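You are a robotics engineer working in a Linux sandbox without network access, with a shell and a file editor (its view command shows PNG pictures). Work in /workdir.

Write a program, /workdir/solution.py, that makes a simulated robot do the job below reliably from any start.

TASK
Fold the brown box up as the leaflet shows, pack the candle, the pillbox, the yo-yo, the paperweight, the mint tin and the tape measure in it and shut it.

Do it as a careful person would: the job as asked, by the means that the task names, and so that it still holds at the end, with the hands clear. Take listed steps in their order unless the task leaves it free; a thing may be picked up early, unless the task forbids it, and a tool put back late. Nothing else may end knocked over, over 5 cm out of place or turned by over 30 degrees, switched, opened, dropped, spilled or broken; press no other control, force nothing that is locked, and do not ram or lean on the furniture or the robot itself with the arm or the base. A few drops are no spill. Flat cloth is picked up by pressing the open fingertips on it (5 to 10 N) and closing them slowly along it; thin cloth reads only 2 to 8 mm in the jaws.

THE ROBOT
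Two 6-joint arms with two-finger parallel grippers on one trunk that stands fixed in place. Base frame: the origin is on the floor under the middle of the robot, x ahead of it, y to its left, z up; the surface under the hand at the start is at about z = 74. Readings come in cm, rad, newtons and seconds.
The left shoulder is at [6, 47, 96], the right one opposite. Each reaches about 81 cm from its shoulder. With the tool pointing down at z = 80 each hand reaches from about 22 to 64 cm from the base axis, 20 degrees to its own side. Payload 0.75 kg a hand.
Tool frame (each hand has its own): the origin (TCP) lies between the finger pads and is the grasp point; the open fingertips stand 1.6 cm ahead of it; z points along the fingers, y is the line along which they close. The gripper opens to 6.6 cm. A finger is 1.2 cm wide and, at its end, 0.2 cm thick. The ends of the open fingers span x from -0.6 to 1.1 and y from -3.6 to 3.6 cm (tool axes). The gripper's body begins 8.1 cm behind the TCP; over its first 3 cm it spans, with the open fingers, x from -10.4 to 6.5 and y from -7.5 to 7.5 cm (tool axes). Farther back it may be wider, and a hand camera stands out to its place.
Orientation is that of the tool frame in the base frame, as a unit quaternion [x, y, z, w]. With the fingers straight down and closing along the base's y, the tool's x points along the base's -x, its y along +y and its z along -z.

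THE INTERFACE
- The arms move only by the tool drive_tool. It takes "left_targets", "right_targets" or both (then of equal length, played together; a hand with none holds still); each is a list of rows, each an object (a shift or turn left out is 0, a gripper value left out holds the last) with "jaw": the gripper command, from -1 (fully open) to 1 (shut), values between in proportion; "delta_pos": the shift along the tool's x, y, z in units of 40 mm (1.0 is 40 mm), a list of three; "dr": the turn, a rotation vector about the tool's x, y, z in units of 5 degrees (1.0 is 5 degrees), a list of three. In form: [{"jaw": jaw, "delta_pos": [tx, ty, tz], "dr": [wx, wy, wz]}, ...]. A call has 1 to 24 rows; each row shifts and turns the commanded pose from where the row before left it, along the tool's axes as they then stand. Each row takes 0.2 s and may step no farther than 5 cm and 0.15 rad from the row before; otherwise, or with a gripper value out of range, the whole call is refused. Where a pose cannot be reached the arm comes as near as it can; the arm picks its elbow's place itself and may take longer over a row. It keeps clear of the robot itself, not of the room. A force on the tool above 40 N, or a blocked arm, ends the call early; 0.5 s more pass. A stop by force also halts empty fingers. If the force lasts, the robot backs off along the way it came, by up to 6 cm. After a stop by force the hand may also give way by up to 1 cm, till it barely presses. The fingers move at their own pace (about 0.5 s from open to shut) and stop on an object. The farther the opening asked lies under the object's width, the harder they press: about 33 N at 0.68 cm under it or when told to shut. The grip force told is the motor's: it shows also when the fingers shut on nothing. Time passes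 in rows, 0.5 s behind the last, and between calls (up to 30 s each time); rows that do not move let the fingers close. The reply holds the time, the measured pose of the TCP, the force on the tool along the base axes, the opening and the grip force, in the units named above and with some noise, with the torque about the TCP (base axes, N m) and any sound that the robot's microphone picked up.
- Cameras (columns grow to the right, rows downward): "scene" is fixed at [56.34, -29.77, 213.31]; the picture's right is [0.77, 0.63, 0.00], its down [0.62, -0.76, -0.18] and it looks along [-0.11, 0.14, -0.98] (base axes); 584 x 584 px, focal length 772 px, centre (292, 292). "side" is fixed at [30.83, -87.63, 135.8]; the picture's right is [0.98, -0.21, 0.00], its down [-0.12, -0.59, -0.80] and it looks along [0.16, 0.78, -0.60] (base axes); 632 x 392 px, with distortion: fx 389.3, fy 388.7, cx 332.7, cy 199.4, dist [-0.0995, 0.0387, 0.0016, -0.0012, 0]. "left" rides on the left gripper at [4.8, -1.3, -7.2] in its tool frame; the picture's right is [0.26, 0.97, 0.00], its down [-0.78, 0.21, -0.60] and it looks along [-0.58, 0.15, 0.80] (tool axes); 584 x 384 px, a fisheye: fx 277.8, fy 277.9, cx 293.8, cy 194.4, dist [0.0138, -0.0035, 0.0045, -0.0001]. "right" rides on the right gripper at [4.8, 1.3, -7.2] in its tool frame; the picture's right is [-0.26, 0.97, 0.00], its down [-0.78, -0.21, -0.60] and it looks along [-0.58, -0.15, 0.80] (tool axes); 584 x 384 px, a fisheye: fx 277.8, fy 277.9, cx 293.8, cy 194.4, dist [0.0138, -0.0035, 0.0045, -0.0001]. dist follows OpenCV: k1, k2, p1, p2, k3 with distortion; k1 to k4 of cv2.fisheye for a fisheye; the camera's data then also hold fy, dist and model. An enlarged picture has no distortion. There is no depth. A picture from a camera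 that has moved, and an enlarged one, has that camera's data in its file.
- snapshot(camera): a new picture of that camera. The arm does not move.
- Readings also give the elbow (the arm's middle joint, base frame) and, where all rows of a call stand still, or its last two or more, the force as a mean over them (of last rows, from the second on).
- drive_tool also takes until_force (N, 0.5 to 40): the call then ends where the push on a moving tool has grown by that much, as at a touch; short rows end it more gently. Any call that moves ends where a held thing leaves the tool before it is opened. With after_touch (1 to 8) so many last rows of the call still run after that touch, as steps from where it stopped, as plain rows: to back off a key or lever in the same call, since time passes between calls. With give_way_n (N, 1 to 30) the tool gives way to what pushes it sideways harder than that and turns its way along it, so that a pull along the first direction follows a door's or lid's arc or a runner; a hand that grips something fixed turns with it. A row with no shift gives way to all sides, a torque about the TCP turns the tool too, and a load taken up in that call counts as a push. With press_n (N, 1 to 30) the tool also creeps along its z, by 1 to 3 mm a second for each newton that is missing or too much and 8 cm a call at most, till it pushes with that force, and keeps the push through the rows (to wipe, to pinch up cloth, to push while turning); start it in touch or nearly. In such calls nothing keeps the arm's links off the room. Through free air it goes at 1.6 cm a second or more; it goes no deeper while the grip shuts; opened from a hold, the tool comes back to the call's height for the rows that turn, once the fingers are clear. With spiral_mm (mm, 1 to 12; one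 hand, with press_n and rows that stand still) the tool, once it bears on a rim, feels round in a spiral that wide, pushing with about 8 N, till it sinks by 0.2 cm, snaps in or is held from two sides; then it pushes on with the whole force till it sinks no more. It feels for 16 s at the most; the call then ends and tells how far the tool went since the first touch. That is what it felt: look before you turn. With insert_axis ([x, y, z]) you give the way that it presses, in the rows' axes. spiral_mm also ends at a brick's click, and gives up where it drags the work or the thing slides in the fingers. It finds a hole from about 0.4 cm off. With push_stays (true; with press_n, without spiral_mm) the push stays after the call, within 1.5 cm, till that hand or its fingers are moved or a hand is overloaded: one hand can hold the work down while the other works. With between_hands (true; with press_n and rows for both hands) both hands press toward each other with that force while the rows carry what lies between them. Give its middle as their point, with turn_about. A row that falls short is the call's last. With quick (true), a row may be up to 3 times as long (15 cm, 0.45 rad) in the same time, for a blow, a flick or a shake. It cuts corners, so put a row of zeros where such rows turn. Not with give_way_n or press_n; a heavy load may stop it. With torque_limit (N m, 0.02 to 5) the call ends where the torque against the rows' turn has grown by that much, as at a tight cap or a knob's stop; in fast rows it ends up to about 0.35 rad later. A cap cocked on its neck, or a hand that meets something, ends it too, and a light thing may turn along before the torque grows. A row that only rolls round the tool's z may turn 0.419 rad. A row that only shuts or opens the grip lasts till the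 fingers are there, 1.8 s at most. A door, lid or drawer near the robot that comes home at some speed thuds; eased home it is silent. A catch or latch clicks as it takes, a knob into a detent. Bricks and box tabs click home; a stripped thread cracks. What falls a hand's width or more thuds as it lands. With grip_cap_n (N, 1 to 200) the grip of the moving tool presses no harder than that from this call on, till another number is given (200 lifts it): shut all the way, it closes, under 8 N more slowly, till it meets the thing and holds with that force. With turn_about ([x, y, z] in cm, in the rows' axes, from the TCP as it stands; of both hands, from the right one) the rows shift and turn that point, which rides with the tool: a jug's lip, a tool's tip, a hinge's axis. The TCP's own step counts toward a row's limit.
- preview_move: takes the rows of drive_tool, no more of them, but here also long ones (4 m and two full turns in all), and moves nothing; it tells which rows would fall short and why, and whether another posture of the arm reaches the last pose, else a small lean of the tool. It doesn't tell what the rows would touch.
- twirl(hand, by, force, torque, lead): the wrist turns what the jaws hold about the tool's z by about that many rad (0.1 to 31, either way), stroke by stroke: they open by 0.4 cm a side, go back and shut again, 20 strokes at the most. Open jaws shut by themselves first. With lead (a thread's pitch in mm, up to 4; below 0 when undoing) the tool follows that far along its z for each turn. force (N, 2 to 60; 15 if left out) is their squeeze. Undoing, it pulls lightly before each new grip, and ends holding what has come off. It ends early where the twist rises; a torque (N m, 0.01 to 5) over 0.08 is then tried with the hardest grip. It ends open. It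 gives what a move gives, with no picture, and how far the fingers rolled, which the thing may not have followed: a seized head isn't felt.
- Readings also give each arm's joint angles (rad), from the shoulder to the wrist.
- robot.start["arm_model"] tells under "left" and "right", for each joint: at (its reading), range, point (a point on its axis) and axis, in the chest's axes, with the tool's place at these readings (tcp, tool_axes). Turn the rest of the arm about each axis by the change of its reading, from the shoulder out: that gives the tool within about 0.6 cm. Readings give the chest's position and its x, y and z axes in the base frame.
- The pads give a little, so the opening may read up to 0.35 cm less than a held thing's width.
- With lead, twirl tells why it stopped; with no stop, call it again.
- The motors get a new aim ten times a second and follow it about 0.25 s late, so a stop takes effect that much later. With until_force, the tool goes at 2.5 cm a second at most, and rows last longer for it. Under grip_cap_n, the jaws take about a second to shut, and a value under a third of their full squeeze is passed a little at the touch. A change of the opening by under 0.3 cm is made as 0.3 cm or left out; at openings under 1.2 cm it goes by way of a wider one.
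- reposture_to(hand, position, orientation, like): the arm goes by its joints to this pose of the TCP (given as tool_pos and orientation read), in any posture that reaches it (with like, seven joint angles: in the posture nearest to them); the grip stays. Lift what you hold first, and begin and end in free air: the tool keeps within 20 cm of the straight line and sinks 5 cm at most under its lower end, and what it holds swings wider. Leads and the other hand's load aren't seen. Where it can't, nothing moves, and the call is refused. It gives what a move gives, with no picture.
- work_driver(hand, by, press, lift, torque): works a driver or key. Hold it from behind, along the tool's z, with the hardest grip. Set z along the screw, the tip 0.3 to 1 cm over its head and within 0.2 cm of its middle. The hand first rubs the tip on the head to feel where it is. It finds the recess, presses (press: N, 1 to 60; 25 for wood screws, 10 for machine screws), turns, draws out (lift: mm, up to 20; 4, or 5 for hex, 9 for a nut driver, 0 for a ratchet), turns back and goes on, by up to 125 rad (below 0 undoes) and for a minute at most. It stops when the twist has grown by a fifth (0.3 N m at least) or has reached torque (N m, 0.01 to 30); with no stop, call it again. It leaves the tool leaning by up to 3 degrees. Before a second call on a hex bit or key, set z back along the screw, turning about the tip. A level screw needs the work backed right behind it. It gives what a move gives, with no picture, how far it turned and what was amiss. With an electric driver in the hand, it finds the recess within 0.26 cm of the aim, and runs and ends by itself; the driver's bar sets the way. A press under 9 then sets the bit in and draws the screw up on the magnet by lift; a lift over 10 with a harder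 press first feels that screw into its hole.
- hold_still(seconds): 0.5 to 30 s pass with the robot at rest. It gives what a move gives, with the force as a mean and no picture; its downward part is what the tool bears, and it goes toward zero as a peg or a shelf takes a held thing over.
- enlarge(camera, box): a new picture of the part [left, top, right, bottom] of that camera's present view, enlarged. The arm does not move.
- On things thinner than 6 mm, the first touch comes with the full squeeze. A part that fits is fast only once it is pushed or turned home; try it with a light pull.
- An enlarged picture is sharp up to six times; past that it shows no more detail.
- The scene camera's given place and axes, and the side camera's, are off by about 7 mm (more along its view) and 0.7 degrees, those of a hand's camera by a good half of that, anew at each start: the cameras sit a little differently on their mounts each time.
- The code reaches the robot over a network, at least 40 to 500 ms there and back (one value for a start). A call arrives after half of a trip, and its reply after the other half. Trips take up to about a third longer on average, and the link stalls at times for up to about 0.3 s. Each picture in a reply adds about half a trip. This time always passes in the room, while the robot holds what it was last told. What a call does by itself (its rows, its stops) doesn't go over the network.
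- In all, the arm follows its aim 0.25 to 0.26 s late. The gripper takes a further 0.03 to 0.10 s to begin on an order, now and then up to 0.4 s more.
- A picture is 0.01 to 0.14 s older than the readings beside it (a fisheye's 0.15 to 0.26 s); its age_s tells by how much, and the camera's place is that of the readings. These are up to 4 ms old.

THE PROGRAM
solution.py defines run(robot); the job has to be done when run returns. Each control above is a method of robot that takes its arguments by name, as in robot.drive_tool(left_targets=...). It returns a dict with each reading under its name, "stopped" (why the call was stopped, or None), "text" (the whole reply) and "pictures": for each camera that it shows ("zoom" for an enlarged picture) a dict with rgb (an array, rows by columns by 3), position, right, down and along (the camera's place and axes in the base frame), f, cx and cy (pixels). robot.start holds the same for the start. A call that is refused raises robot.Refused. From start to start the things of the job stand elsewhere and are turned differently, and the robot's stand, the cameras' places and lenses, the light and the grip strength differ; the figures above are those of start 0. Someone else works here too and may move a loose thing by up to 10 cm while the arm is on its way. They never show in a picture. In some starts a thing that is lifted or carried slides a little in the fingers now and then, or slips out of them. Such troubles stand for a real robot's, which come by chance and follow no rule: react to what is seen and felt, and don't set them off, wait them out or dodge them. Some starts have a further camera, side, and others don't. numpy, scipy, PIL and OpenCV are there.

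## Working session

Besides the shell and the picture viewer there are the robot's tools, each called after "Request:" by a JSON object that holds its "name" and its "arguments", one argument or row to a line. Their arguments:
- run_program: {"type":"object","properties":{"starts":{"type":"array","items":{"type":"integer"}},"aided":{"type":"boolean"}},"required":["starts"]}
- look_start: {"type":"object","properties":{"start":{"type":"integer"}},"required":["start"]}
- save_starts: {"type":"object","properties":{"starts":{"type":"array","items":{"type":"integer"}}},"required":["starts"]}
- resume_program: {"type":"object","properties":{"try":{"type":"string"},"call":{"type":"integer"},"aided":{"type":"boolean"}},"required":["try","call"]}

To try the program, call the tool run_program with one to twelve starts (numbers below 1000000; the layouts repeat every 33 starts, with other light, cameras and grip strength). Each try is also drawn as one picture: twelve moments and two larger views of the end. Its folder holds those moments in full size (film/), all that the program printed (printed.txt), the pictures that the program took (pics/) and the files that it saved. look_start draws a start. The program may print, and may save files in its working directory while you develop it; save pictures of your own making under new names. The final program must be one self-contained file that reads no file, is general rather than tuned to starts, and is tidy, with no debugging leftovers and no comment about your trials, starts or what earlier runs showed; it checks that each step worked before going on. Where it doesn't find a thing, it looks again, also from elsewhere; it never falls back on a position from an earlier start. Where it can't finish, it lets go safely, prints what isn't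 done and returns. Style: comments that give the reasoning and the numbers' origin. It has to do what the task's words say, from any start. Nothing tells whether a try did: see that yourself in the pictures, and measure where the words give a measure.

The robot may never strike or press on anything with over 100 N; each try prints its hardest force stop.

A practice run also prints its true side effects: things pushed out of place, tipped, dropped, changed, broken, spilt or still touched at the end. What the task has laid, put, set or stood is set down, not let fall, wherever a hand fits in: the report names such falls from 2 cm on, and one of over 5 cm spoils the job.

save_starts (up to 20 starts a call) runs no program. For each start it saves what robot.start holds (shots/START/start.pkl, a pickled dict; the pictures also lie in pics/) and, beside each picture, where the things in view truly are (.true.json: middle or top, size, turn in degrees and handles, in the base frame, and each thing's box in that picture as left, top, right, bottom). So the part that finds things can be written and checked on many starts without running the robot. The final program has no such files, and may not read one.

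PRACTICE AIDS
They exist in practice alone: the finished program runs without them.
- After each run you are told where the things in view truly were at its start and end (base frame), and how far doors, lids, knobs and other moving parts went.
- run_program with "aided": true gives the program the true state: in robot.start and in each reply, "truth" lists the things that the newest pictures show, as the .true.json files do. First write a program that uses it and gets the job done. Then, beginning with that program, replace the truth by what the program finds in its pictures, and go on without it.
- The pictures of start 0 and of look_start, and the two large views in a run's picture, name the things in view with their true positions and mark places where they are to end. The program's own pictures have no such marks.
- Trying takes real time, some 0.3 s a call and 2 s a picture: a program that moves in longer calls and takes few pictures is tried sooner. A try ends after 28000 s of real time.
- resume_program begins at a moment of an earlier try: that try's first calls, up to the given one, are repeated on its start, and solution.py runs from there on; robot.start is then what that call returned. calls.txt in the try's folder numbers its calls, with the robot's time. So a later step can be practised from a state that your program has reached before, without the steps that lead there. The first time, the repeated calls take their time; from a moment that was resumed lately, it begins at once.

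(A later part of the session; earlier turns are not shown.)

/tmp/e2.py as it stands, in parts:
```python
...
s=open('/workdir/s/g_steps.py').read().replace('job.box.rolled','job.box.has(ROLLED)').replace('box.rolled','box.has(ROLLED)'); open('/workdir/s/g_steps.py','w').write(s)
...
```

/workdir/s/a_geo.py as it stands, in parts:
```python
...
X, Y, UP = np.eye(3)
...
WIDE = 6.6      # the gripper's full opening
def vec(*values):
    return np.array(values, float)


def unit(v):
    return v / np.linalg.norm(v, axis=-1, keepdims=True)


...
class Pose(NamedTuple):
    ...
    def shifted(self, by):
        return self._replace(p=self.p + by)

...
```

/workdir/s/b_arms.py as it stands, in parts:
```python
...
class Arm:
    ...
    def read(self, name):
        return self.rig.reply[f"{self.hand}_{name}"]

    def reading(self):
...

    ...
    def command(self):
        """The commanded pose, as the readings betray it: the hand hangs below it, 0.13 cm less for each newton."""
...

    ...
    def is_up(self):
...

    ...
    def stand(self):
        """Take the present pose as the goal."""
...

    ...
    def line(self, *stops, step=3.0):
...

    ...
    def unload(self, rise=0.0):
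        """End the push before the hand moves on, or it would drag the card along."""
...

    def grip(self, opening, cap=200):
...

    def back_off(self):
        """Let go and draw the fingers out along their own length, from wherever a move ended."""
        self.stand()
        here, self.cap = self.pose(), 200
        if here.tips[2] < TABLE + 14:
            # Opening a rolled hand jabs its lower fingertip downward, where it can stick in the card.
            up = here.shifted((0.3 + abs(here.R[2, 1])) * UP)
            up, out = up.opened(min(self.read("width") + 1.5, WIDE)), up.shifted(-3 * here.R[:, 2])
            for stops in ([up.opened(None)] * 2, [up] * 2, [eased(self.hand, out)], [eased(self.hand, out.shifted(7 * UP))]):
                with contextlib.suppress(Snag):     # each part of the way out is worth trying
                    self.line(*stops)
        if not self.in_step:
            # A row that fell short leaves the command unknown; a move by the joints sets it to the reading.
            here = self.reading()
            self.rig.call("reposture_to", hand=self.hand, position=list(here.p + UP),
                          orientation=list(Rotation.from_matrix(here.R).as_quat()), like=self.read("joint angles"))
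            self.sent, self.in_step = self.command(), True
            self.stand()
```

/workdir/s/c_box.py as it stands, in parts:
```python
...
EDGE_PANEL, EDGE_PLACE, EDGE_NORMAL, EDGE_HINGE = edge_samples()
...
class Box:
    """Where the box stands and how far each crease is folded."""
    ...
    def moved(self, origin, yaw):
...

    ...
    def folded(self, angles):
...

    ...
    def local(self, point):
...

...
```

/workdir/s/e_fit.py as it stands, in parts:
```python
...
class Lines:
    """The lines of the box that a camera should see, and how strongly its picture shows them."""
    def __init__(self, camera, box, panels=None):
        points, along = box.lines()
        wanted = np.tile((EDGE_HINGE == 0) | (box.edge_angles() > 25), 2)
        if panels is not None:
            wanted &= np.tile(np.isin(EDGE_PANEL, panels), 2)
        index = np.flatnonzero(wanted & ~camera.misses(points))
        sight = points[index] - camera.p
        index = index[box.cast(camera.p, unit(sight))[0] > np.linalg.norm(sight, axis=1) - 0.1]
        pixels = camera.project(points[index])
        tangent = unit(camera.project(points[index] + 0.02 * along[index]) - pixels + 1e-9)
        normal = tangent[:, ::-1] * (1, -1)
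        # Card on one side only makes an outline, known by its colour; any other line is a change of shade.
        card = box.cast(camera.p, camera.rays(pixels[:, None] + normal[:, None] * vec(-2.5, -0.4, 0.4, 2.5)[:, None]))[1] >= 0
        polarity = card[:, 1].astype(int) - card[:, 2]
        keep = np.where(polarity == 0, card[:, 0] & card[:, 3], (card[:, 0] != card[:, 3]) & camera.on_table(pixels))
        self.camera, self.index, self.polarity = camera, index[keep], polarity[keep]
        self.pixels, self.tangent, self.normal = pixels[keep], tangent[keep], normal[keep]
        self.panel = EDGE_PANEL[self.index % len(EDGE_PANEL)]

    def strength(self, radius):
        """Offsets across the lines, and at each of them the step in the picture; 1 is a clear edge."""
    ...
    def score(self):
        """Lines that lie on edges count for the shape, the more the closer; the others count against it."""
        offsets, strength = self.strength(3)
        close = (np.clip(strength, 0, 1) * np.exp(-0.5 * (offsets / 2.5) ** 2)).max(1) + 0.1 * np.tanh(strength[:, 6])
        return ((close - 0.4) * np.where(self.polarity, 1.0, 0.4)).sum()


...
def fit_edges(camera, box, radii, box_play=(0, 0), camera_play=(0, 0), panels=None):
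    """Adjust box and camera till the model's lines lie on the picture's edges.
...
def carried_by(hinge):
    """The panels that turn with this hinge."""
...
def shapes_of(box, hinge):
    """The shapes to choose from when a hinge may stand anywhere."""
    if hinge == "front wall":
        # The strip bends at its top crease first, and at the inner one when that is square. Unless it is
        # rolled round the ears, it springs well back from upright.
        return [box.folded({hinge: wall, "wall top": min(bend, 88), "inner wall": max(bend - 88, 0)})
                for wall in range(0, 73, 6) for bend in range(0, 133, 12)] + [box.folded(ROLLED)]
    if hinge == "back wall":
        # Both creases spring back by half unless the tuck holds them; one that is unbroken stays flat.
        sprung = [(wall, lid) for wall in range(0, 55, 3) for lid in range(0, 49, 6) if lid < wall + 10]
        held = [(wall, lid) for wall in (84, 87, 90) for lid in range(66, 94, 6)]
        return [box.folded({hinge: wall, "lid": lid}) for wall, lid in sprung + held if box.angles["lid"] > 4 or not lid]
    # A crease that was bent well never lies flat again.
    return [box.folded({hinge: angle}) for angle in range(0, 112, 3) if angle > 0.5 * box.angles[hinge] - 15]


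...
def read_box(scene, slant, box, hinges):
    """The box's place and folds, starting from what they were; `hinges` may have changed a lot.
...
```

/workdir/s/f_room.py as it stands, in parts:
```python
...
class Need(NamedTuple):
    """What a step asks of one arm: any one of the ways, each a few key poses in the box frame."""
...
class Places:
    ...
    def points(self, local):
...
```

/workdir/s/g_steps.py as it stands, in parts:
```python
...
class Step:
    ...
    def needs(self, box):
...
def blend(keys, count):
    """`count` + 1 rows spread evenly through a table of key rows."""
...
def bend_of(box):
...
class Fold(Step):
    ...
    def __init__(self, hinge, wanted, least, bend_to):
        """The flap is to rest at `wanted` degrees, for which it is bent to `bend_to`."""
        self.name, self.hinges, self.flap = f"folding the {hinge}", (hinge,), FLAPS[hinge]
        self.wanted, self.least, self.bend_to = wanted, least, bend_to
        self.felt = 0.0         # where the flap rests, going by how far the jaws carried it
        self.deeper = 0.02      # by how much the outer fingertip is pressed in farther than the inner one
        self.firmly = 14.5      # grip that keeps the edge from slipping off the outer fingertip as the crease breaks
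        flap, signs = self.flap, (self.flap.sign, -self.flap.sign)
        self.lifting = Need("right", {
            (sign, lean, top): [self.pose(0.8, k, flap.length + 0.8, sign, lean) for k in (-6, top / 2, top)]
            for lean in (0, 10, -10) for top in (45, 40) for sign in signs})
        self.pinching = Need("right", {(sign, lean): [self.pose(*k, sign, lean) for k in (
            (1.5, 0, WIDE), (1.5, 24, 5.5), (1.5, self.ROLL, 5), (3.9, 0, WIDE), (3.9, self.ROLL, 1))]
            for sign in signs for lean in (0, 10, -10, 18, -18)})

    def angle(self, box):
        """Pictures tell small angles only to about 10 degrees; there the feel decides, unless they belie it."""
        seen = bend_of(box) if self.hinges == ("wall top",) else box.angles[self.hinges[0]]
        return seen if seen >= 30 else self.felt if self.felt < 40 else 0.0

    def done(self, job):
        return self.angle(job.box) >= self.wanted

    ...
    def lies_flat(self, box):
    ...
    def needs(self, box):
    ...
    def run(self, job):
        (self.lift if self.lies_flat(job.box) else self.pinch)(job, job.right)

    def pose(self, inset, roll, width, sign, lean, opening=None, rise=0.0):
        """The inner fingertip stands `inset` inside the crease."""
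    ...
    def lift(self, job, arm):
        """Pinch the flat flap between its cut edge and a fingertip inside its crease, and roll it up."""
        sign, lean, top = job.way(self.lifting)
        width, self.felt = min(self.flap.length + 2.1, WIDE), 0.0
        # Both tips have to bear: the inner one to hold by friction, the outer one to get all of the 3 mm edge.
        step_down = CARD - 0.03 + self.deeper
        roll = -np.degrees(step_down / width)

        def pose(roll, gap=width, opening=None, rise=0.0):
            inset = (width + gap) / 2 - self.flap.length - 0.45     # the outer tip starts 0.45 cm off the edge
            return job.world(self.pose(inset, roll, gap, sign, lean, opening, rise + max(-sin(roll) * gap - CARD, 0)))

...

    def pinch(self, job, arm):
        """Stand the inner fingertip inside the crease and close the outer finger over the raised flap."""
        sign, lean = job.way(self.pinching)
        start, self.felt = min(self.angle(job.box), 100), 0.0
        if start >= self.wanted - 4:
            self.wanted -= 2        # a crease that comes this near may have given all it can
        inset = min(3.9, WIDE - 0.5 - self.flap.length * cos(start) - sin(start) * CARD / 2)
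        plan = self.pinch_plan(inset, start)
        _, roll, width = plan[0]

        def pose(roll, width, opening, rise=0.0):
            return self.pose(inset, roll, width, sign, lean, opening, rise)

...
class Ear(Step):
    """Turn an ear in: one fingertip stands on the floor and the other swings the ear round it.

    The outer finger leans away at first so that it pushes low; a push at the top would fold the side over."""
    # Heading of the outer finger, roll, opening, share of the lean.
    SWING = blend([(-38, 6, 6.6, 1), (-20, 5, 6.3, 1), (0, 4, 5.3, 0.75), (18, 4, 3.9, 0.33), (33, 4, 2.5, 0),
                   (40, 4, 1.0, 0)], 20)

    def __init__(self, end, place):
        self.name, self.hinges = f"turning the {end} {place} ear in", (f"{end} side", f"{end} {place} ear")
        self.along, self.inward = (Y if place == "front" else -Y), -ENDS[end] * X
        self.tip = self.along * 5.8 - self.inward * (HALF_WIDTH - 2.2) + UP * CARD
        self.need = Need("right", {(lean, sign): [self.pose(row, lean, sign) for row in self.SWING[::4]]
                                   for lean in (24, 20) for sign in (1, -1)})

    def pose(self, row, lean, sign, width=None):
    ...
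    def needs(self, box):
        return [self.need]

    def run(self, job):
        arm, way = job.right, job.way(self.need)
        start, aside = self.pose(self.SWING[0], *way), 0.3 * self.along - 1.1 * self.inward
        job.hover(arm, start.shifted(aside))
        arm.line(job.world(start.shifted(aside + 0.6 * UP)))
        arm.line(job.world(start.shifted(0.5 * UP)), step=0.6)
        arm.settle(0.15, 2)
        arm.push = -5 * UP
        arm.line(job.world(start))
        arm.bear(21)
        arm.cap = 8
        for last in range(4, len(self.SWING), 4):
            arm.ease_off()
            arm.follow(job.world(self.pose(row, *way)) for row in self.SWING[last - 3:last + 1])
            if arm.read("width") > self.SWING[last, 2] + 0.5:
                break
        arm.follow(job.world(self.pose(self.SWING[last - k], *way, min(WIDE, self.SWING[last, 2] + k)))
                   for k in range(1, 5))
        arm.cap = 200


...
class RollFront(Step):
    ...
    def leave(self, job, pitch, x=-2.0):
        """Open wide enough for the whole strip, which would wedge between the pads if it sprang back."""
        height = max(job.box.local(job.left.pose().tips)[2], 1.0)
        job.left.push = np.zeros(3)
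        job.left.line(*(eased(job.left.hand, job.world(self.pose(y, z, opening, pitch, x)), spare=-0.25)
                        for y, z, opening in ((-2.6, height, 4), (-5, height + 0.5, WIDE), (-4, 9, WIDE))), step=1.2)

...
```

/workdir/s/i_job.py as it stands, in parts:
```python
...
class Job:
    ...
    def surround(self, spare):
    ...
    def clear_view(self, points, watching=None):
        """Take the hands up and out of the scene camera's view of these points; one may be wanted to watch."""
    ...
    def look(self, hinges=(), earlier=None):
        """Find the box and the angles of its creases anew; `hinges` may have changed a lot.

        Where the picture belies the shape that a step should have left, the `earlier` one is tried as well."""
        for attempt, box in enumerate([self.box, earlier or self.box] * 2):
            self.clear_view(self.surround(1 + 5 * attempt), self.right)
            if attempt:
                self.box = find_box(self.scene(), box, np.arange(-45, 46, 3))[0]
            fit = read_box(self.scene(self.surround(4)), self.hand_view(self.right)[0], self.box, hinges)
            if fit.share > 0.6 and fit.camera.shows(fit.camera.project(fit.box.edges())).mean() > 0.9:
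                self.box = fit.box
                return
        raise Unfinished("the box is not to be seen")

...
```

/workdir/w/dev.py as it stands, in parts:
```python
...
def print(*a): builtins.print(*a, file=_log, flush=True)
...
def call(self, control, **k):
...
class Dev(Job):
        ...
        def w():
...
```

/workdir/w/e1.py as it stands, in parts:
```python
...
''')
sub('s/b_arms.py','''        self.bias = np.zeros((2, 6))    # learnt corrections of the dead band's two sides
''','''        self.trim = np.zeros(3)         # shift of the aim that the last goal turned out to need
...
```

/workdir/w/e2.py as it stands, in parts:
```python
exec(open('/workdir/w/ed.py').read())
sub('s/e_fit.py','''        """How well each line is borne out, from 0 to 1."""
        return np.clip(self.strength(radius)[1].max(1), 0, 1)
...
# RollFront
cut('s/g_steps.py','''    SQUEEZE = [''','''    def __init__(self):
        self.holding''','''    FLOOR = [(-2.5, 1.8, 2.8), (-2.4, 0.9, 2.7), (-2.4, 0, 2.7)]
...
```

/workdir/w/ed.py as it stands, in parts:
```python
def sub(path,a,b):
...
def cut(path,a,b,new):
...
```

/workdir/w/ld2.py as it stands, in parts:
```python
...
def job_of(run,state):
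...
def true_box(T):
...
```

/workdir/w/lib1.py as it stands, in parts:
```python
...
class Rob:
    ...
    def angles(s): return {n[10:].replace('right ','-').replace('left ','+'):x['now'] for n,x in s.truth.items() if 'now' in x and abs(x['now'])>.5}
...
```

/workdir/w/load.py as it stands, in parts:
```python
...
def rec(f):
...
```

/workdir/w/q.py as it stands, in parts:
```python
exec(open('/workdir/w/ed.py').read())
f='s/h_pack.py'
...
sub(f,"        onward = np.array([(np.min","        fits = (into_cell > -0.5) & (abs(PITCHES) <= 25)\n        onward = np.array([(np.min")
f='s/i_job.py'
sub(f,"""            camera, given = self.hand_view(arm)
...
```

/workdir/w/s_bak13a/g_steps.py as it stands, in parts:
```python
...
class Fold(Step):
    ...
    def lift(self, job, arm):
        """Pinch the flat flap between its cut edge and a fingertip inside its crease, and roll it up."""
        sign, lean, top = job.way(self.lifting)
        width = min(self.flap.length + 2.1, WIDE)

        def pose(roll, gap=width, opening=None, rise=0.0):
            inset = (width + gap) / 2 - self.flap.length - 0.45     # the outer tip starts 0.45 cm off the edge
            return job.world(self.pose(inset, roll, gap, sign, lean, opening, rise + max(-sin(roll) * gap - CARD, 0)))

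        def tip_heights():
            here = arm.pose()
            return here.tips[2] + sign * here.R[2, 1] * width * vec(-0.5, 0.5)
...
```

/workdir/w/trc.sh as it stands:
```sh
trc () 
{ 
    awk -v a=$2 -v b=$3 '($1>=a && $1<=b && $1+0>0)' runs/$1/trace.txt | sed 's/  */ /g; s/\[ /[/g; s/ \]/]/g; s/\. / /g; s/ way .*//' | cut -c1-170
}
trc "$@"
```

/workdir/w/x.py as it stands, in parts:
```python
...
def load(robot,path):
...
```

```bash
cd /workdir; w/trc.sh 087_start44 694 712 | sed 's/ r \[.*box/ box/' | cut -c1-130; tail -3 runs/087_start44/printed.txt | cut -c1-300; cat /tmp/t32.log; ls -la /tmp/c08*
```

```text
694 1173 l 10 [-2 7.95 9.25] e [-0.08 -0.72 -6.15] F [9 -24 -6.] p0 w6.6/6.59 f0.1 box [-0.6 -1.5] 0 50.4
695 1174 r 2 [-9.97 -3.93 2.16] e [-0.1 -0.24 -0.34] F [2 3 -8.] p0 w4.0/4.0 f0.1 box [-0.6 -1.5] 0 50.4
696 1176 r 2 [-9.97 -3.93 2.16] e [-0.1 -0.25 -0.31] F [2 2 -0.] p0 w5.5/5.47 f0.0 box [-0.6 -1.5] 0 50.4
697 1177 r 1 [-9.95 -3.92 5.16] e [-0.01 -0.2 -0.15] F [0 -1 -7.] p0 w5.5/5.47 f0.1 box [-0.6 -1.5] 0 50.4
698 1178 r 3 [-9.95 -3.92 12.16] e [0.09 -0.16 -0.09] F [-1 -0 -7.] p0 w5.5/5.47 f0.1 box [-0.6 -1.5] 0 50.4
699 1179 l 2 [-2.1 7.24 3.56] e [0.03 -0.03 -0.29] F [-1 3 -3.] p0 w6.6/6.59 f0.4 box [-0.6 -1.5] 0 50.4
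700 1180 l 2 [-2.1 7.24 3.56] e [0.04 -0.05 -0.26] F [-1 3 -2.] p0 w6.6/6.59 f0.0 box [-0.6 -1.5] 0 50.4
701 1181 l 2 [-2.7 7.19 6.5] e [-0.08 0.01 -1.03] F [0 -1 -7.] p0 w6.6/6.59 f0.0 box [-0.6 -1.5] 0 50.4
702 1182 l 3 [-2.7 7.19 13.5] e [-0.13 -0.08 -1.01] F [1 0 -7.] p0 w6.6/6.59 f0.0 box [-0.6 -1.5] 0 50.4
703 1183 r 2 [-9.75 -4.04 12.51] e [0.09 -0.11 -0.19] F [-1 -1 -6.] p0 w5.5/5.47 f0.0 box [-0.6 -1.5] 0 50.4
704 1185 r 2 [-9.75 -4.04 12.51] e [0.1 -0.11 -0.17] F [1 1 1.] p0 w6.6/6.59 f0.0 box [-0.6 -1.5] 0 50.4
705 1186 r 2 [-9.72 -4.03 15.51] e [0.04 -0.17 -0.21] F [-0 -0 -7.] p0 w6.6/6.59 f0.0 box [-0.6 -1.5] 0 50.4
706 1187 r 3 [-9.72 -4.03 22.51] e [0.1 -0.11 -0.02] F [1 1 -6.] p0 w6.6/6.59 f0.1 box [-0.6 -1.5] 0 50.4
707 1188 l 2 [-2.75 7.01 13.3] e [-0.07 -0.07 -0.67] F [8 -20 1.] p0 w6.6/6.59 f0.0 box [-0.6 -1.5] 0 50.4
708 1189 l 2 [-2.75 7.01 13.3] e [-0.08 -0.05 -0.66] F [8 -19 1.] p0 w6.6/6.59 f0.1 box [-0.6 -1.5] 0 50.4
709 1189 l 1 [-3.36 7.02 16.23] e [-0.05 -0.19 -1.] F [10 -24 0.] p0 w6.6/6.59 f0.0 box [-0.6 -1.5] 0 50.4
710 1191 l 3 [-3.36 7.02 23.23] e [0.28 0.2 -2.2] F [3 -4 -10.] p0 w6.6/6.59 f0.0 box [-0.6 -1.5] 0 50.4
-rw-r--r-- 1 agent agent 19861797 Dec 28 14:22 /tmp/c087.pkl
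```

```bash
cd /workdir; sleep 45; ls -la /tmp/c08*; cat > w/t34.py <<'EOF'
import pickle,glob,numpy as np,collections
D=[x for f in glob.glob('/tmp/c08*.pkl') for x in pickle.load(open(f,'rb'))]
def ev(name,w,show=False):
    E=collections.defaultdict(list); bad=[]
    for run,n,h,t,before,A,rows in D:
        sc=np.array([sum(w(r.astype(float)) for r in cams) for cams in rows]); ok=(A>.5*before-15)|(before<20); sc[~ok]=-1e9
        e=A[sc.argmax()]-t; far=abs(A-t)>20; margin=sc[abs(A-t)<=8].max(initial=-1e9)-sc[far].max(); k=h.split()[-1]+('' if t>25 else '-low'); E[k].append((e,margin))
        if abs(e)>14 and t>25 or abs(e)>19: bad.append(f'{run[1:3]}/{run[-2:]}@{n} {"".join(x[0] for x in h.split())} {t:.0f}->{A[sc.argmax()]}')
    print(name,' | '.join(f'{k} n{len(v)} rms{np.sqrt(np.mean(np.clip(np.array(v)[:,0],-14,14)**2)):.1f} m{np.percentile(np.array(v)[:,1],5):.0f}/{np.median(np.array(v)[:,1]):.0f}' for k,v in sorted(E.items())),'BAD',len(bad),bad if show else '')
ev('now ',lambda r:((r[:,0]-.4)*np.where(r[:,1],1,.4)).sum(),1)
ev('fs  ',lambda r:((r[:,0]-.4)*np.where(r[:,1],1,.4)*r[:,2]).sum(),1)
ev('fs.7',lambda r:((r[:,0]-.4)*np.where(r[:,1],1,.7)*r[:,2]).sum(),1)
ev('fs2 ',lambda r:((r[:,0]-.4)*np.where(r[:,1],1,.6)*r[:,2]**2).sum(),1)
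ev('nocr',lambda r:((r[:,0]-.4)*np.where(r[:,1],1,.6)*r[:,2]*np.where(r[:,3],.3,1)).sum(),1)
ev('nocr2',lambda r:((r[:,0]-.45)*np.where(r[:,1],1,.8)*r[:,2]*np.where(r[:,3],.3,1)).sum(),1)
EOF
python3 w/t34.py
```

```text
-rw-r--r-- 1 agent agent 20758782 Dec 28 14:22 /tmp/c083.pkl
-rw-r--r-- 1 agent agent 19861797 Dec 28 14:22 /tmp/c087.pkl
now  ear n89 rms5.1 m-1/12 | ear-low n2 rms9.9 m-950000501/-500000259 | side n29 rms2.2 m20/79 | side-low n9 rms5.2 m4/9 | tuck n37 rms4.3 m-39/62 | tuck-low n17 rms6.4 m11/45 | wing n89 rms3.2 m5/48 | wing-low n43 rms4.0 m0/20 BAD 13 ['87/41@658 nbe 94->44', '87/41@679 nbe 99->44', '87/41@701 nbe 102->44', '87/41@722 nbe 103->44', '87/70@654 t 68->36', '87/75@939 t 61->24', '87/76@661 t 72->20', '87/76@719 nbe 99->80', '87/85@656 nbe -27->88', '83/51@607 nw 0->24', '83/51@780 nbe 93->44', '83/51@802 nbe 98->40', '83/51@824 nbe 100->40']
fs   ear n89 rms4.4 m1/10 | ear-low n2 rms9.9 m-950000450/-500000232 | side n29 rms2.2 m17/67 | side-low n9 rms5.2 m4/8 | tuck n37 rms4.4 m-43/58 | tuck-low n17 rms6.4 m9/41 | wing n89 rms3.5 m4/40 | wing-low n43 rms3.8 m0/18 BAD 8 ['87/41@487 fw 27->12', '87/70@654 t 68->36', '87/75@939 t 61->24', '87/76@661 t 72->20', '87/85@656 nbe -27->88', '83/37@829 nw 0->24', '83/49@645 nbe 94->80', '83/50@757 nbe 97->80']
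fs.7 ear n89 rms4.4 m2/17 | ear-low n2 rms9.9 m-950000584/-500000303 | side n29 rms2.7 m17/85 | side-low n9 rms4.8 m7/8 | tuck n37 rms4.4 m-41/68 | tuck-low n17 rms6.4 m10/42 | wing n89 rms3.3 m5/44 | wing-low n43 rms3.8 m0/21 BAD 8 ['87/41@487 fw 27->12', '87/47@688 nbe 96->80', '87/70@654 t 68->36', '87/75@939 t 61->24', '87/76@661 t 72->20', '87/85@656 nbe -27->88', '83/37@829 nw 0->24', '83/50@757 nbe 97->80']
fs2  ear n89 rms4.2 m2/13 | ear-low n2 rms9.9 m-950000506/-500000261 | side n29 rms2.7 m15/71 | side-low n9 rms6.4 m6/8 | tuck n37 rms4.4 m-45/60 | tuck-low n17 rms6.4 m8/40 | wing n89 rms3.4 m4/39 | wing-low n43 rms4.3 m0/19 BAD 9 ['87/41@487 fw 27->12', '87/47@688 nbe 96->80', '87/70@654 t 68->36', '87/75@939 t 61->24', '87/76@661 t 72->20', '87/85@656 nbe -27->88', '83/37@775 nw 0->24', '83/37@829 nw 0->24', '83/50@757 nbe 97->80']
nocr ear n89 rms4.1 m2/15 | ear-low n2 rms9.9 m-950000372/-500000191 | side n29 rms3.8 m17/76 | side-low n9 rms4.8 m4/8 | tuck n37 rms4.4 m-41/64 | tuck-low n17 rms6.4 m9/43 | wing n89 rms3.6 m4/36 | wing-low n43 rms3.8 m0/16 BAD 9 ['87/41@487 fw 27->12', '87/47@688 nbe 96->80', '87/70@654 t 68->36', '87/75@939 t 61->24', '87/76@661 t 72->20', '87/84@188 ns 87->72', '87/85@656 nbe -27->88', '83/37@829 nw 0->24', '83/50@757 nbe 97->80']
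nocr2 ear n89 rms4.0 m4/19 | ear-low n2 rms9.9 m-950000387/-500000199 | side n29 rms3.8 m18/82 | side-low n9 rms4.8 m5/9 | tuck n37 rms4.4 m-37/69 | tuck-low n17 rms6.4 m10/42 | wing n89 rms3.7 m4/39 | wing-low n43 rms3.8 m0/17 BAD 9 ['87/41@487 fw 27->12', '87/47@688 nbe 96->80', '87/70@654 t 68->36', '87/75@939 t 61->24', '87/76@661 t 72->20', '87/84@188 ns 87->72', '87/85@656 nbe -27->88', '83/37@829 nw 0->24', '83/50@757 nbe 97->80']
```

```bash
cd /workdir; cat > w/e12.py <<'EOF'
exec(open('/workdir/w/ed.py').read())
E,G,B,J='s/e_fit.py','s/g_steps.py','s/b_arms.py','s/i_job.py'
sub(E,'''        self.panel = EDGE_PANEL[self.index % len(EDGE_PANEL)]
''','''        # An edge that is seen end-on crowds its samples on a few pixels, and each of them tells so much less.
        self.length = np.linalg.norm(np.cross(along[self.index], unit(points[self.index] - camera.p)), axis=1)
''')
sub(E,'np.where(self.polarity, 1.0, 0.4)).sum()','np.where(self.polarity, 1.0, 0.7) * self.length).sum()')
sub(E,'''    # A crease that was bent well never lies flat again.
    return [box.folded({hinge: angle}) for angle in range(0, 112, 3) if angle > 0.5 * box.angles[hinge] - 15]
''','''    # A crease that was bent well never lies flat again. An ear may stand outward, having been pressed on the
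    # flat card while its side wall was bent over.
    least = -36 if hinge.endswith(" ear") and box.angles[hinge] < 20 else max(0.5 * box.angles[hinge] - 14, 0)
    return [box.folded({hinge: angle}) for angle in range(-36, 112, 3) if angle >= least]
''')
sub(G,'''    SWING = blend([(-38, 6, 6.6, 1), (-20, 5, 6.3, 1), (0, 4, 5.3, 0.75), (18, 4, 3.9, 0.33), (33, 4, 2.5, 0),
                   (40, 4, 1.0, 0)], 20)
''','''    SWING = blend([(-54, 6, 6.6, 1), (-38, 6, 6.6, 1), (-20, 5, 6.3, 1), (0, 4, 5.3, 0.75), (18, 4, 3.9, 0.33),
                   (33, 4, 2.5, 0), (40, 4, 1.0, 0)], 24)
''')
sub(G,'''        self.need = Need("right", {(lean, sign): [self.pose(row, lean, sign) for row in self.SWING[::4]]
                                   for lean in (24, 20) for sign in (1, -1)})
''','''        self.ways = {(first, lean, sign): [self.pose(row, lean, sign) for row in self.SWING[first::4]]
                     for lean in (24, 20) for first in (0, 4) for sign in (1, -1)}
''')
sub(G,'''        return [self.need]

    def run(self, job):
        arm, way = job.right, job.way(self.need)
        start, aside = self.pose(self.SWING[0], *way), 0.3''','''        """Where room is short the first rows are left out, unless the ear is seen to stand outward."""
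        outward = box.angles[self.hinges[1]] < -12
        return [Need("right", {way: poses for way, poses in self.ways.items() if not (outward and way[0])})]

    def run(self, job):
        arm, (first, *way) = job.right, job.way(*self.needs(job.box))
        start, aside = self.pose(self.SWING[first], *way), 0.3''')
sub(G,'for last in range(4, len(self.SWING), 4):','for last in range(first + 4, len(self.SWING), 4):')
sub(G,'''        self.firmly = 14.5      # grip that keeps the edge from slipping off the outer fingertip as the crease breaks
''','''        # A firm grip keeps the edge on the outer fingertip as the crease breaks. On the front strip it would
        # drag the inner fingertip over the first of the two creases.
        self.firmly = 11 if hinge == "wall top" else 14.5
        self.just_lifted = False
''')
sub(G,'''        """Pictures tell small angles only to about 10 degrees; there the feel decides, unless they belie it."""
        seen = bend_of(box) if self.hinges == ("wall top",) else box.angles[self.hinges[0]]
        return seen if seen >= 30 else self.felt if self.felt < 40 else 0.0
''','''        """Pictures tell small angles only to about 10 degrees; there the feel decides, unless they belie it.

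        A lift that slipped may have raised the flap all the same, so after a lift they count less that error."""
        seen = bend_of(box) if self.hinges == ("wall top",) else box.angles[self.hinges[0]]
        return seen if seen >= 30 else max(self.felt * (self.felt < 40), (seen - 9) * self.just_lifted, 0)
''')
sub(G,'''        (self.lift if self.lies_flat(job.box) else self.pinch)(job, job.right)
''','''        start = self.angle(job.box)
        self.felt, self.just_lifted = 0.0, self.lies_flat(job.box)
        if self.just_lifted:
            self.lift(job, job.right)
        else:
            self.pinch(job, job.right, min(start, 100))
''')
sub(G,'''        self.just_lifted = False
''','''        self.just_lifted = False
''')
sub(G,'width, self.felt = min(self.flap.length + 2.1, WIDE), 0.0','width = min(self.flap.length + 2.1, WIDE)')
sub(G,'def pinch(self, job, arm):','def pinch(self, job, arm, start):')
sub(G,'''        start, self.felt = min(self.angle(job.box), 100), 0.0
''','')
sub(G,'''        self.felt, self.just_lifted = 0.0, self.lies_flat(job.box)
''','''        self.just_lifted, self.felt = self.lies_flat(job.box), 0.0
''')
sub(G,'''        height = max(job.box.local(job.left.pose().tips)[2], 1.0)
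''','''        if not job.right.is_up():       # the holding hand goes first; the opened hands would meet
            job.right.unload()
            job.right.grip(4)
            job.right.line(*(job.right.goal.shifted(job.box.R @ k) for k in (vec(0, 0, 5), vec(0, -7, 9))))
        height = max(job.box.local(job.left.pose().tips)[2], 1.0)
''')
cut(B,'''        if not self.in_step:
            # A row that''','@@END@@','') if 0 else None
sub(B,'''        if not self.in_step:
            # A row that fell short leaves the command unknown; a move by the joints sets it to the reading.
            here = self.reading()
            self.rig.call("reposture_to", hand=self.hand, position=list(here.p + UP),
                          orientation=list(Rotation.from_matrix(here.R).as_quat()), like=self.read("joint angles"))
            self.sent, self.in_step = self.command(), True
            self.stand()
''','''        self.regain_step()

    def regain_step(self):
        """A row that fell short leaves the command unknown; a move by the joints sets it to the reading."""
        if not self.in_step:
            here = self.reading()
            with contextlib.suppress(self.rig.robot.Refused):       # as it is close to the other hand
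                self.rig.call("reposture_to", hand=self.hand, position=list(here.p + UP), like=self.read("joint angles"),
                              orientation=list(Rotation.from_matrix(here.R).as_quat()))
                self.in_step = True
            self.sent = self.command()
            self.stand()
''')
sub(J,'''        for attempt, box in enumerate([self.box, earlier or self.box] * 2):
            self.clear_view(self.surround(1 + 5 * attempt), self.right)
''','''        for attempt, box in enumerate([self.box, earlier or self.box] * 2):
            self.clear_view(self.surround(1 + 5 * attempt), self.right)
            for arm in self.rig.arms:
                arm.regain_step()
''')
EOF
python3 w/e12.py; grep -n "\.panel\b" s/*.py w/dev.py | head -3
cat > w/t35.py <<'EOF'
exec(open("/workdir/w/ld2.py").read())
# full re-reading of recorded looks; prints only where the new or the recorded reading is far from the truth
tot=0
for run in sorted(glob.glob('/workdir/runs/'+sys.argv[1])):
    name=run.split('/')[-1]; j=job_of(name,os.path.basename(sorted(glob.glob(run+'/state_*.pkl'))[0]))
    for f in sorted(glob.glob(run+'/d*_look.pkl')):
        d=pickle.load(open(f,'rb'))
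        if not any(re.search(sys.argv[2],h) for h in d['hinges']): continue
        d=rec(f); c,s=d['c'],d['s']; c.room=s.room=j.room; t=true_box(d['truth']); r=read_box(c,s,Box(*d['before']),d['hinges']); tot+=1
        key=lambda b:vec(*[(b.angles[h] if h!='wall top' else bend_of(b)) for h in list(d['hinges'])+['wall top']*('front wall' in d['hinges'])])
        eo,en=abs(key(d['b'])-key(t)).max(),abs(key(r.box)-key(t)).max(); mv=np.linalg.norm(r.box.origin-d['b'].origin)
        if max(eo,en)>14 and abs(eo-en)>5 or en>25 or mv>.4 or r.share<.65: print(name[1:3],name[-2:],d['n'],d['hinges'][-1],'true',key(t).round(),'old',key(d['b']).round(),'new',key(r.box).round(),f'mv{mv:.1f} sh{r.share:.2f}',flush=True)
print('total',tot)
EOF
export OMP_NUM_THREADS=1 OPENBLAS_NUM_THREADS=1; timeout 560 python3 w/t35.py '087*' 'front wall|back wall|ear' > /tmp/a.log 2>&1 & timeout 560 python3 w/t35.py '083*' 'front wall|back wall|ear' > /tmp/b.log 2>&1; wait; cat /tmp/a.log /tmp/b.log
```

```text
87 41 658 near back ear true [94. 94.] old [94. 42.] new [94. 92.] mv0.0 sh0.97
87 41 679 near back ear true [94. 99.] old [93. 44.] new [ 93. 100.] mv0.0 sh0.97
87 41 701 near back ear true [ 94. 102.] old [93. 44.] new [ 94. 100.] mv0.0 sh0.97
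87 41 722 near back ear true [ 94. 103.] old [94. 45.] new [ 94. 102.] mv0.0 sh0.97
87 47 298 near front ear true [80. 84.] old [80. 68.] new [78. 75.] mv0.0 sh0.93
87 70 429 front wall true [44. 17.] old [52.  0.] new [30. 40.] mv0.0 sh0.96
87 76 738 near back ear true [ 94. 101.] old [87. 81.] new [90. 93.] mv0.0 sh0.88
87 84 499 front wall true [ 89. 179.] old [ 90. 180.] new [ 38. 117.] mv0.0 sh0.88
83 33 395 front wall true [ 89. 179.] old [ 90. 180.] new [ 72. 134.] mv0.0 sh0.76
83 37 582 front wall true [43. 18.] old [44. 14.] new [32. 36.] mv0.0 sh0.95
83 40 392 front wall true [46. 17.] old [40. 26.] new [34. 36.] mv0.0 sh0.96
83 42 300 near side true [0.] old [21.] new [0.] mv0.1 sh0.99
83 45 428 front wall true [41. 19.] old [30. 34.] new [34. 26.] mv0.0 sh0.97
```

```bash
cd /workdir; cat > w/t36.py <<'EOF'
exec(open("/workdir/w/ld2.py").read())
def parts(cam,b,panels):
    L=Lines(cam,b,panels)
    if not len(L.index): return np.zeros(4)
    o,st=L.strength(3); c=(np.clip(st,0,1)*np.exp(-.5*(o/2.5)**2)).max(1)+.1*np.tanh(st[:,6]); P=L.polarity!=0
    return vec((c*L.length)[P].sum(),L.length[P].sum(),(c*L.length)[~P].sum(),L.length[~P].sum())
out=[]
for run in sorted(glob.glob('/workdir/runs/'+sys.argv[1])):
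    name=run.split('/')[-1]; j=job_of(name,os.path.basename(sorted(glob.glob(run+'/state_*.pkl'))[0]))
    for f in sorted(glob.glob(run+'/d*_look.pkl')):
        d=pickle.load(open(f,'rb'))
        if 'front wall' not in d['hinges']: continue
        d=rec(f); c,s=d['c'],d['s']; c.room=s.room=j.room; t=true_box(d['truth']); b=Box(*d['before']).moved(d['b'].origin,d['b'].yaw)
        s=fit_edges(s,d['b'],(6,4,3),camera_play=(.25,.5)).camera; S=shapes_of(b,'front wall')
        out.append((name,d['n'],(t.angles['front wall'],bend_of(t)),np.array([(k.angles['front wall'],bend_of(k)) for k in S]),np.array([parts(c,k,carried_by('front wall'))+parts(s,k,carried_by('front wall')) for k in S])))
pickle.dump(out,open(sys.argv[2],'wb'))
EOF
export OMP_NUM_THREADS=1 OPENBLAS_NUM_THREADS=1; python3 w/t36.py '087*' /tmp/f087.pkl & python3 w/t36.py '083*' /tmp/f083.pkl; wait; cat > w/t37.py <<'EOF'
import pickle,glob,numpy as np
D=[x for f in glob.glob('/tmp/f08*.pkl') for x in pickle.load(open(f,'rb'))]
for w,th in ((.4,.4),(.55,.4),(.7,.4),(.55,.5),(.7,.5),(.7,.6)):
    R,U,E=[],[],[]
    for name,n,t,A,P in D:
        sc=P[:,0]-.4*P[:,1]+w*(P[:,2]-th*P[:,3]); m=sc[-1]-sc[:-1].max()
        (R if t[0]>85 else U).append(round(m))
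        if t[0]<85: E.append(A[sc[:-1].argmax()]-t)
    E=np.array(E); print(w,th,'rolled',sorted(R)[:8],'not',sorted(U)[-3:],'wall err',np.sort(E[:,0]).round()[[0,1,2,len(E)//2,-2,-1]],'bend err',np.sort(E[:,1]).round()[[0,1,len(E)//2,-2,-1]])
EOF
python3 w/t37.py
```

```text
0.4 0.4 rolled [-11, -1, 4, 20, 20, 22, 23, 23] not [-63, -54, -32] wall err [-15. -14. -14. -10.  11.  12.] bend err [-19. -17.  13.  20.  23.]
0.55 0.4 rolled [-14, -7, 2, 18, 21, 33, 33, 34] not [-64, -53, -27] wall err [-15. -14. -14. -10.  11.  12.] bend err [-19. -15.  16.  19.  23.]
0.7 0.4 rolled [-16, -15, 0, 16, 19, 32, 37, 39] not [-66, -52, -22] wall err [-15. -15. -14. -10.  11.  12.] bend err [-19. -15.  16.  19.  23.]
0.55 0.5 rolled [-7, -1, 8, 24, 27, 38, 38, 39] not [-68, -59, -33] wall err [-15. -14. -13.  -8.  11.  12.] bend err [-19. -17.   8.  19.  19.]
0.7 0.5 rolled [-8, -4, 7, 24, 27, 38, 41, 44] not [-70, -59, -29] wall err [-15. -14. -13.  -8.  11.  12.] bend err [-19. -17.   9.  19.  19.]
0.7 0.6 rolled [0, 4, 14, 32, 35, 43, 45, 45] not [-73, -66, -35] wall err [-15. -14. -13.  -6.  11.  12.] bend err [-19. -17.   7.  19.  19.]
```

```bash
cd /workdir; cat >> w/t34.py <<'EOF'
ev('7/.5',lambda r:((r[:,0]-np.where(r[:,1],.4,.5))*np.where(r[:,1],1,.7)*r[:,2]).sum(),1)
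ev('7/.55',lambda r:((r[:,0]-np.where(r[:,1],.4,.55))*np.where(r[:,1],1,.7)*r[:,2]).sum(),1)
ev('7/.6',lambda r:((r[:,0]-np.where(r[:,1],.4,.6))*np.where(r[:,1],1,.7)*r[:,2]).sum(),1)
EOF
python3 w/t34.py | tail -3 | sed 's/ | ear-low[^|]*//'
```

```text
7/.5 ear n89 rms3.8 m3/17| side n29 rms2.5 m15/85 | side-low n9 rms6.4 m9/10 | tuck n37 rms4.4 m-43/65 | tuck-low n17 rms6.4 m13/44 | wing n89 rms4.0 m2/44 | wing-low n43 rms4.0 m0/25 BAD 8 ['87/35@555 fw 38->16', '87/41@487 fw 27->12', '87/70@654 t 68->36', '87/75@939 t 61->24', '87/76@661 t 72->20', '87/85@656 nbe -27->88', '83/37@829 nw 0->24', '83/50@757 nbe 97->80']
7/.55 ear n89 rms3.8 m3/17| side n29 rms2.5 m15/82 | side-low n9 rms6.4 m9/11 | tuck n37 rms4.4 m-43/64 | tuck-low n17 rms6.4 m15/42 | wing n89 rms4.3 m1/43 | wing-low n43 rms4.0 m0/26 BAD 9 ['87/35@555 fw 38->16', '87/41@487 fw 27->12', '87/70@654 t 68->36', '87/75@939 t 61->24', '87/76@661 t 72->20', '87/85@656 nbe -27->88', '83/37@829 nw 0->24', '83/43@567 fw 37->16', '83/50@757 nbe 97->80']
7/.6 ear n89 rms3.7 m3/17| side n29 rms2.5 m15/79 | side-low n9 rms6.4 m10/12 | tuck n37 rms5.1 m-44/60 | tuck-low n17 rms6.4 m17/40 | wing n89 rms4.6 m-1/42 | wing-low n43 rms4.0 m0/28 BAD 10 ['87/35@555 fw 38->16', '87/39@517 fw 40->20', '87/41@487 fw 27->12', '87/70@654 t 68->36', '87/75@939 t 61->24', '87/76@661 t 72->20', '87/85@656 nbe -27->88', '83/37@829 nw 0->24', '83/43@567 fw 37->16', '83/50@757 nbe 97->80']
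```

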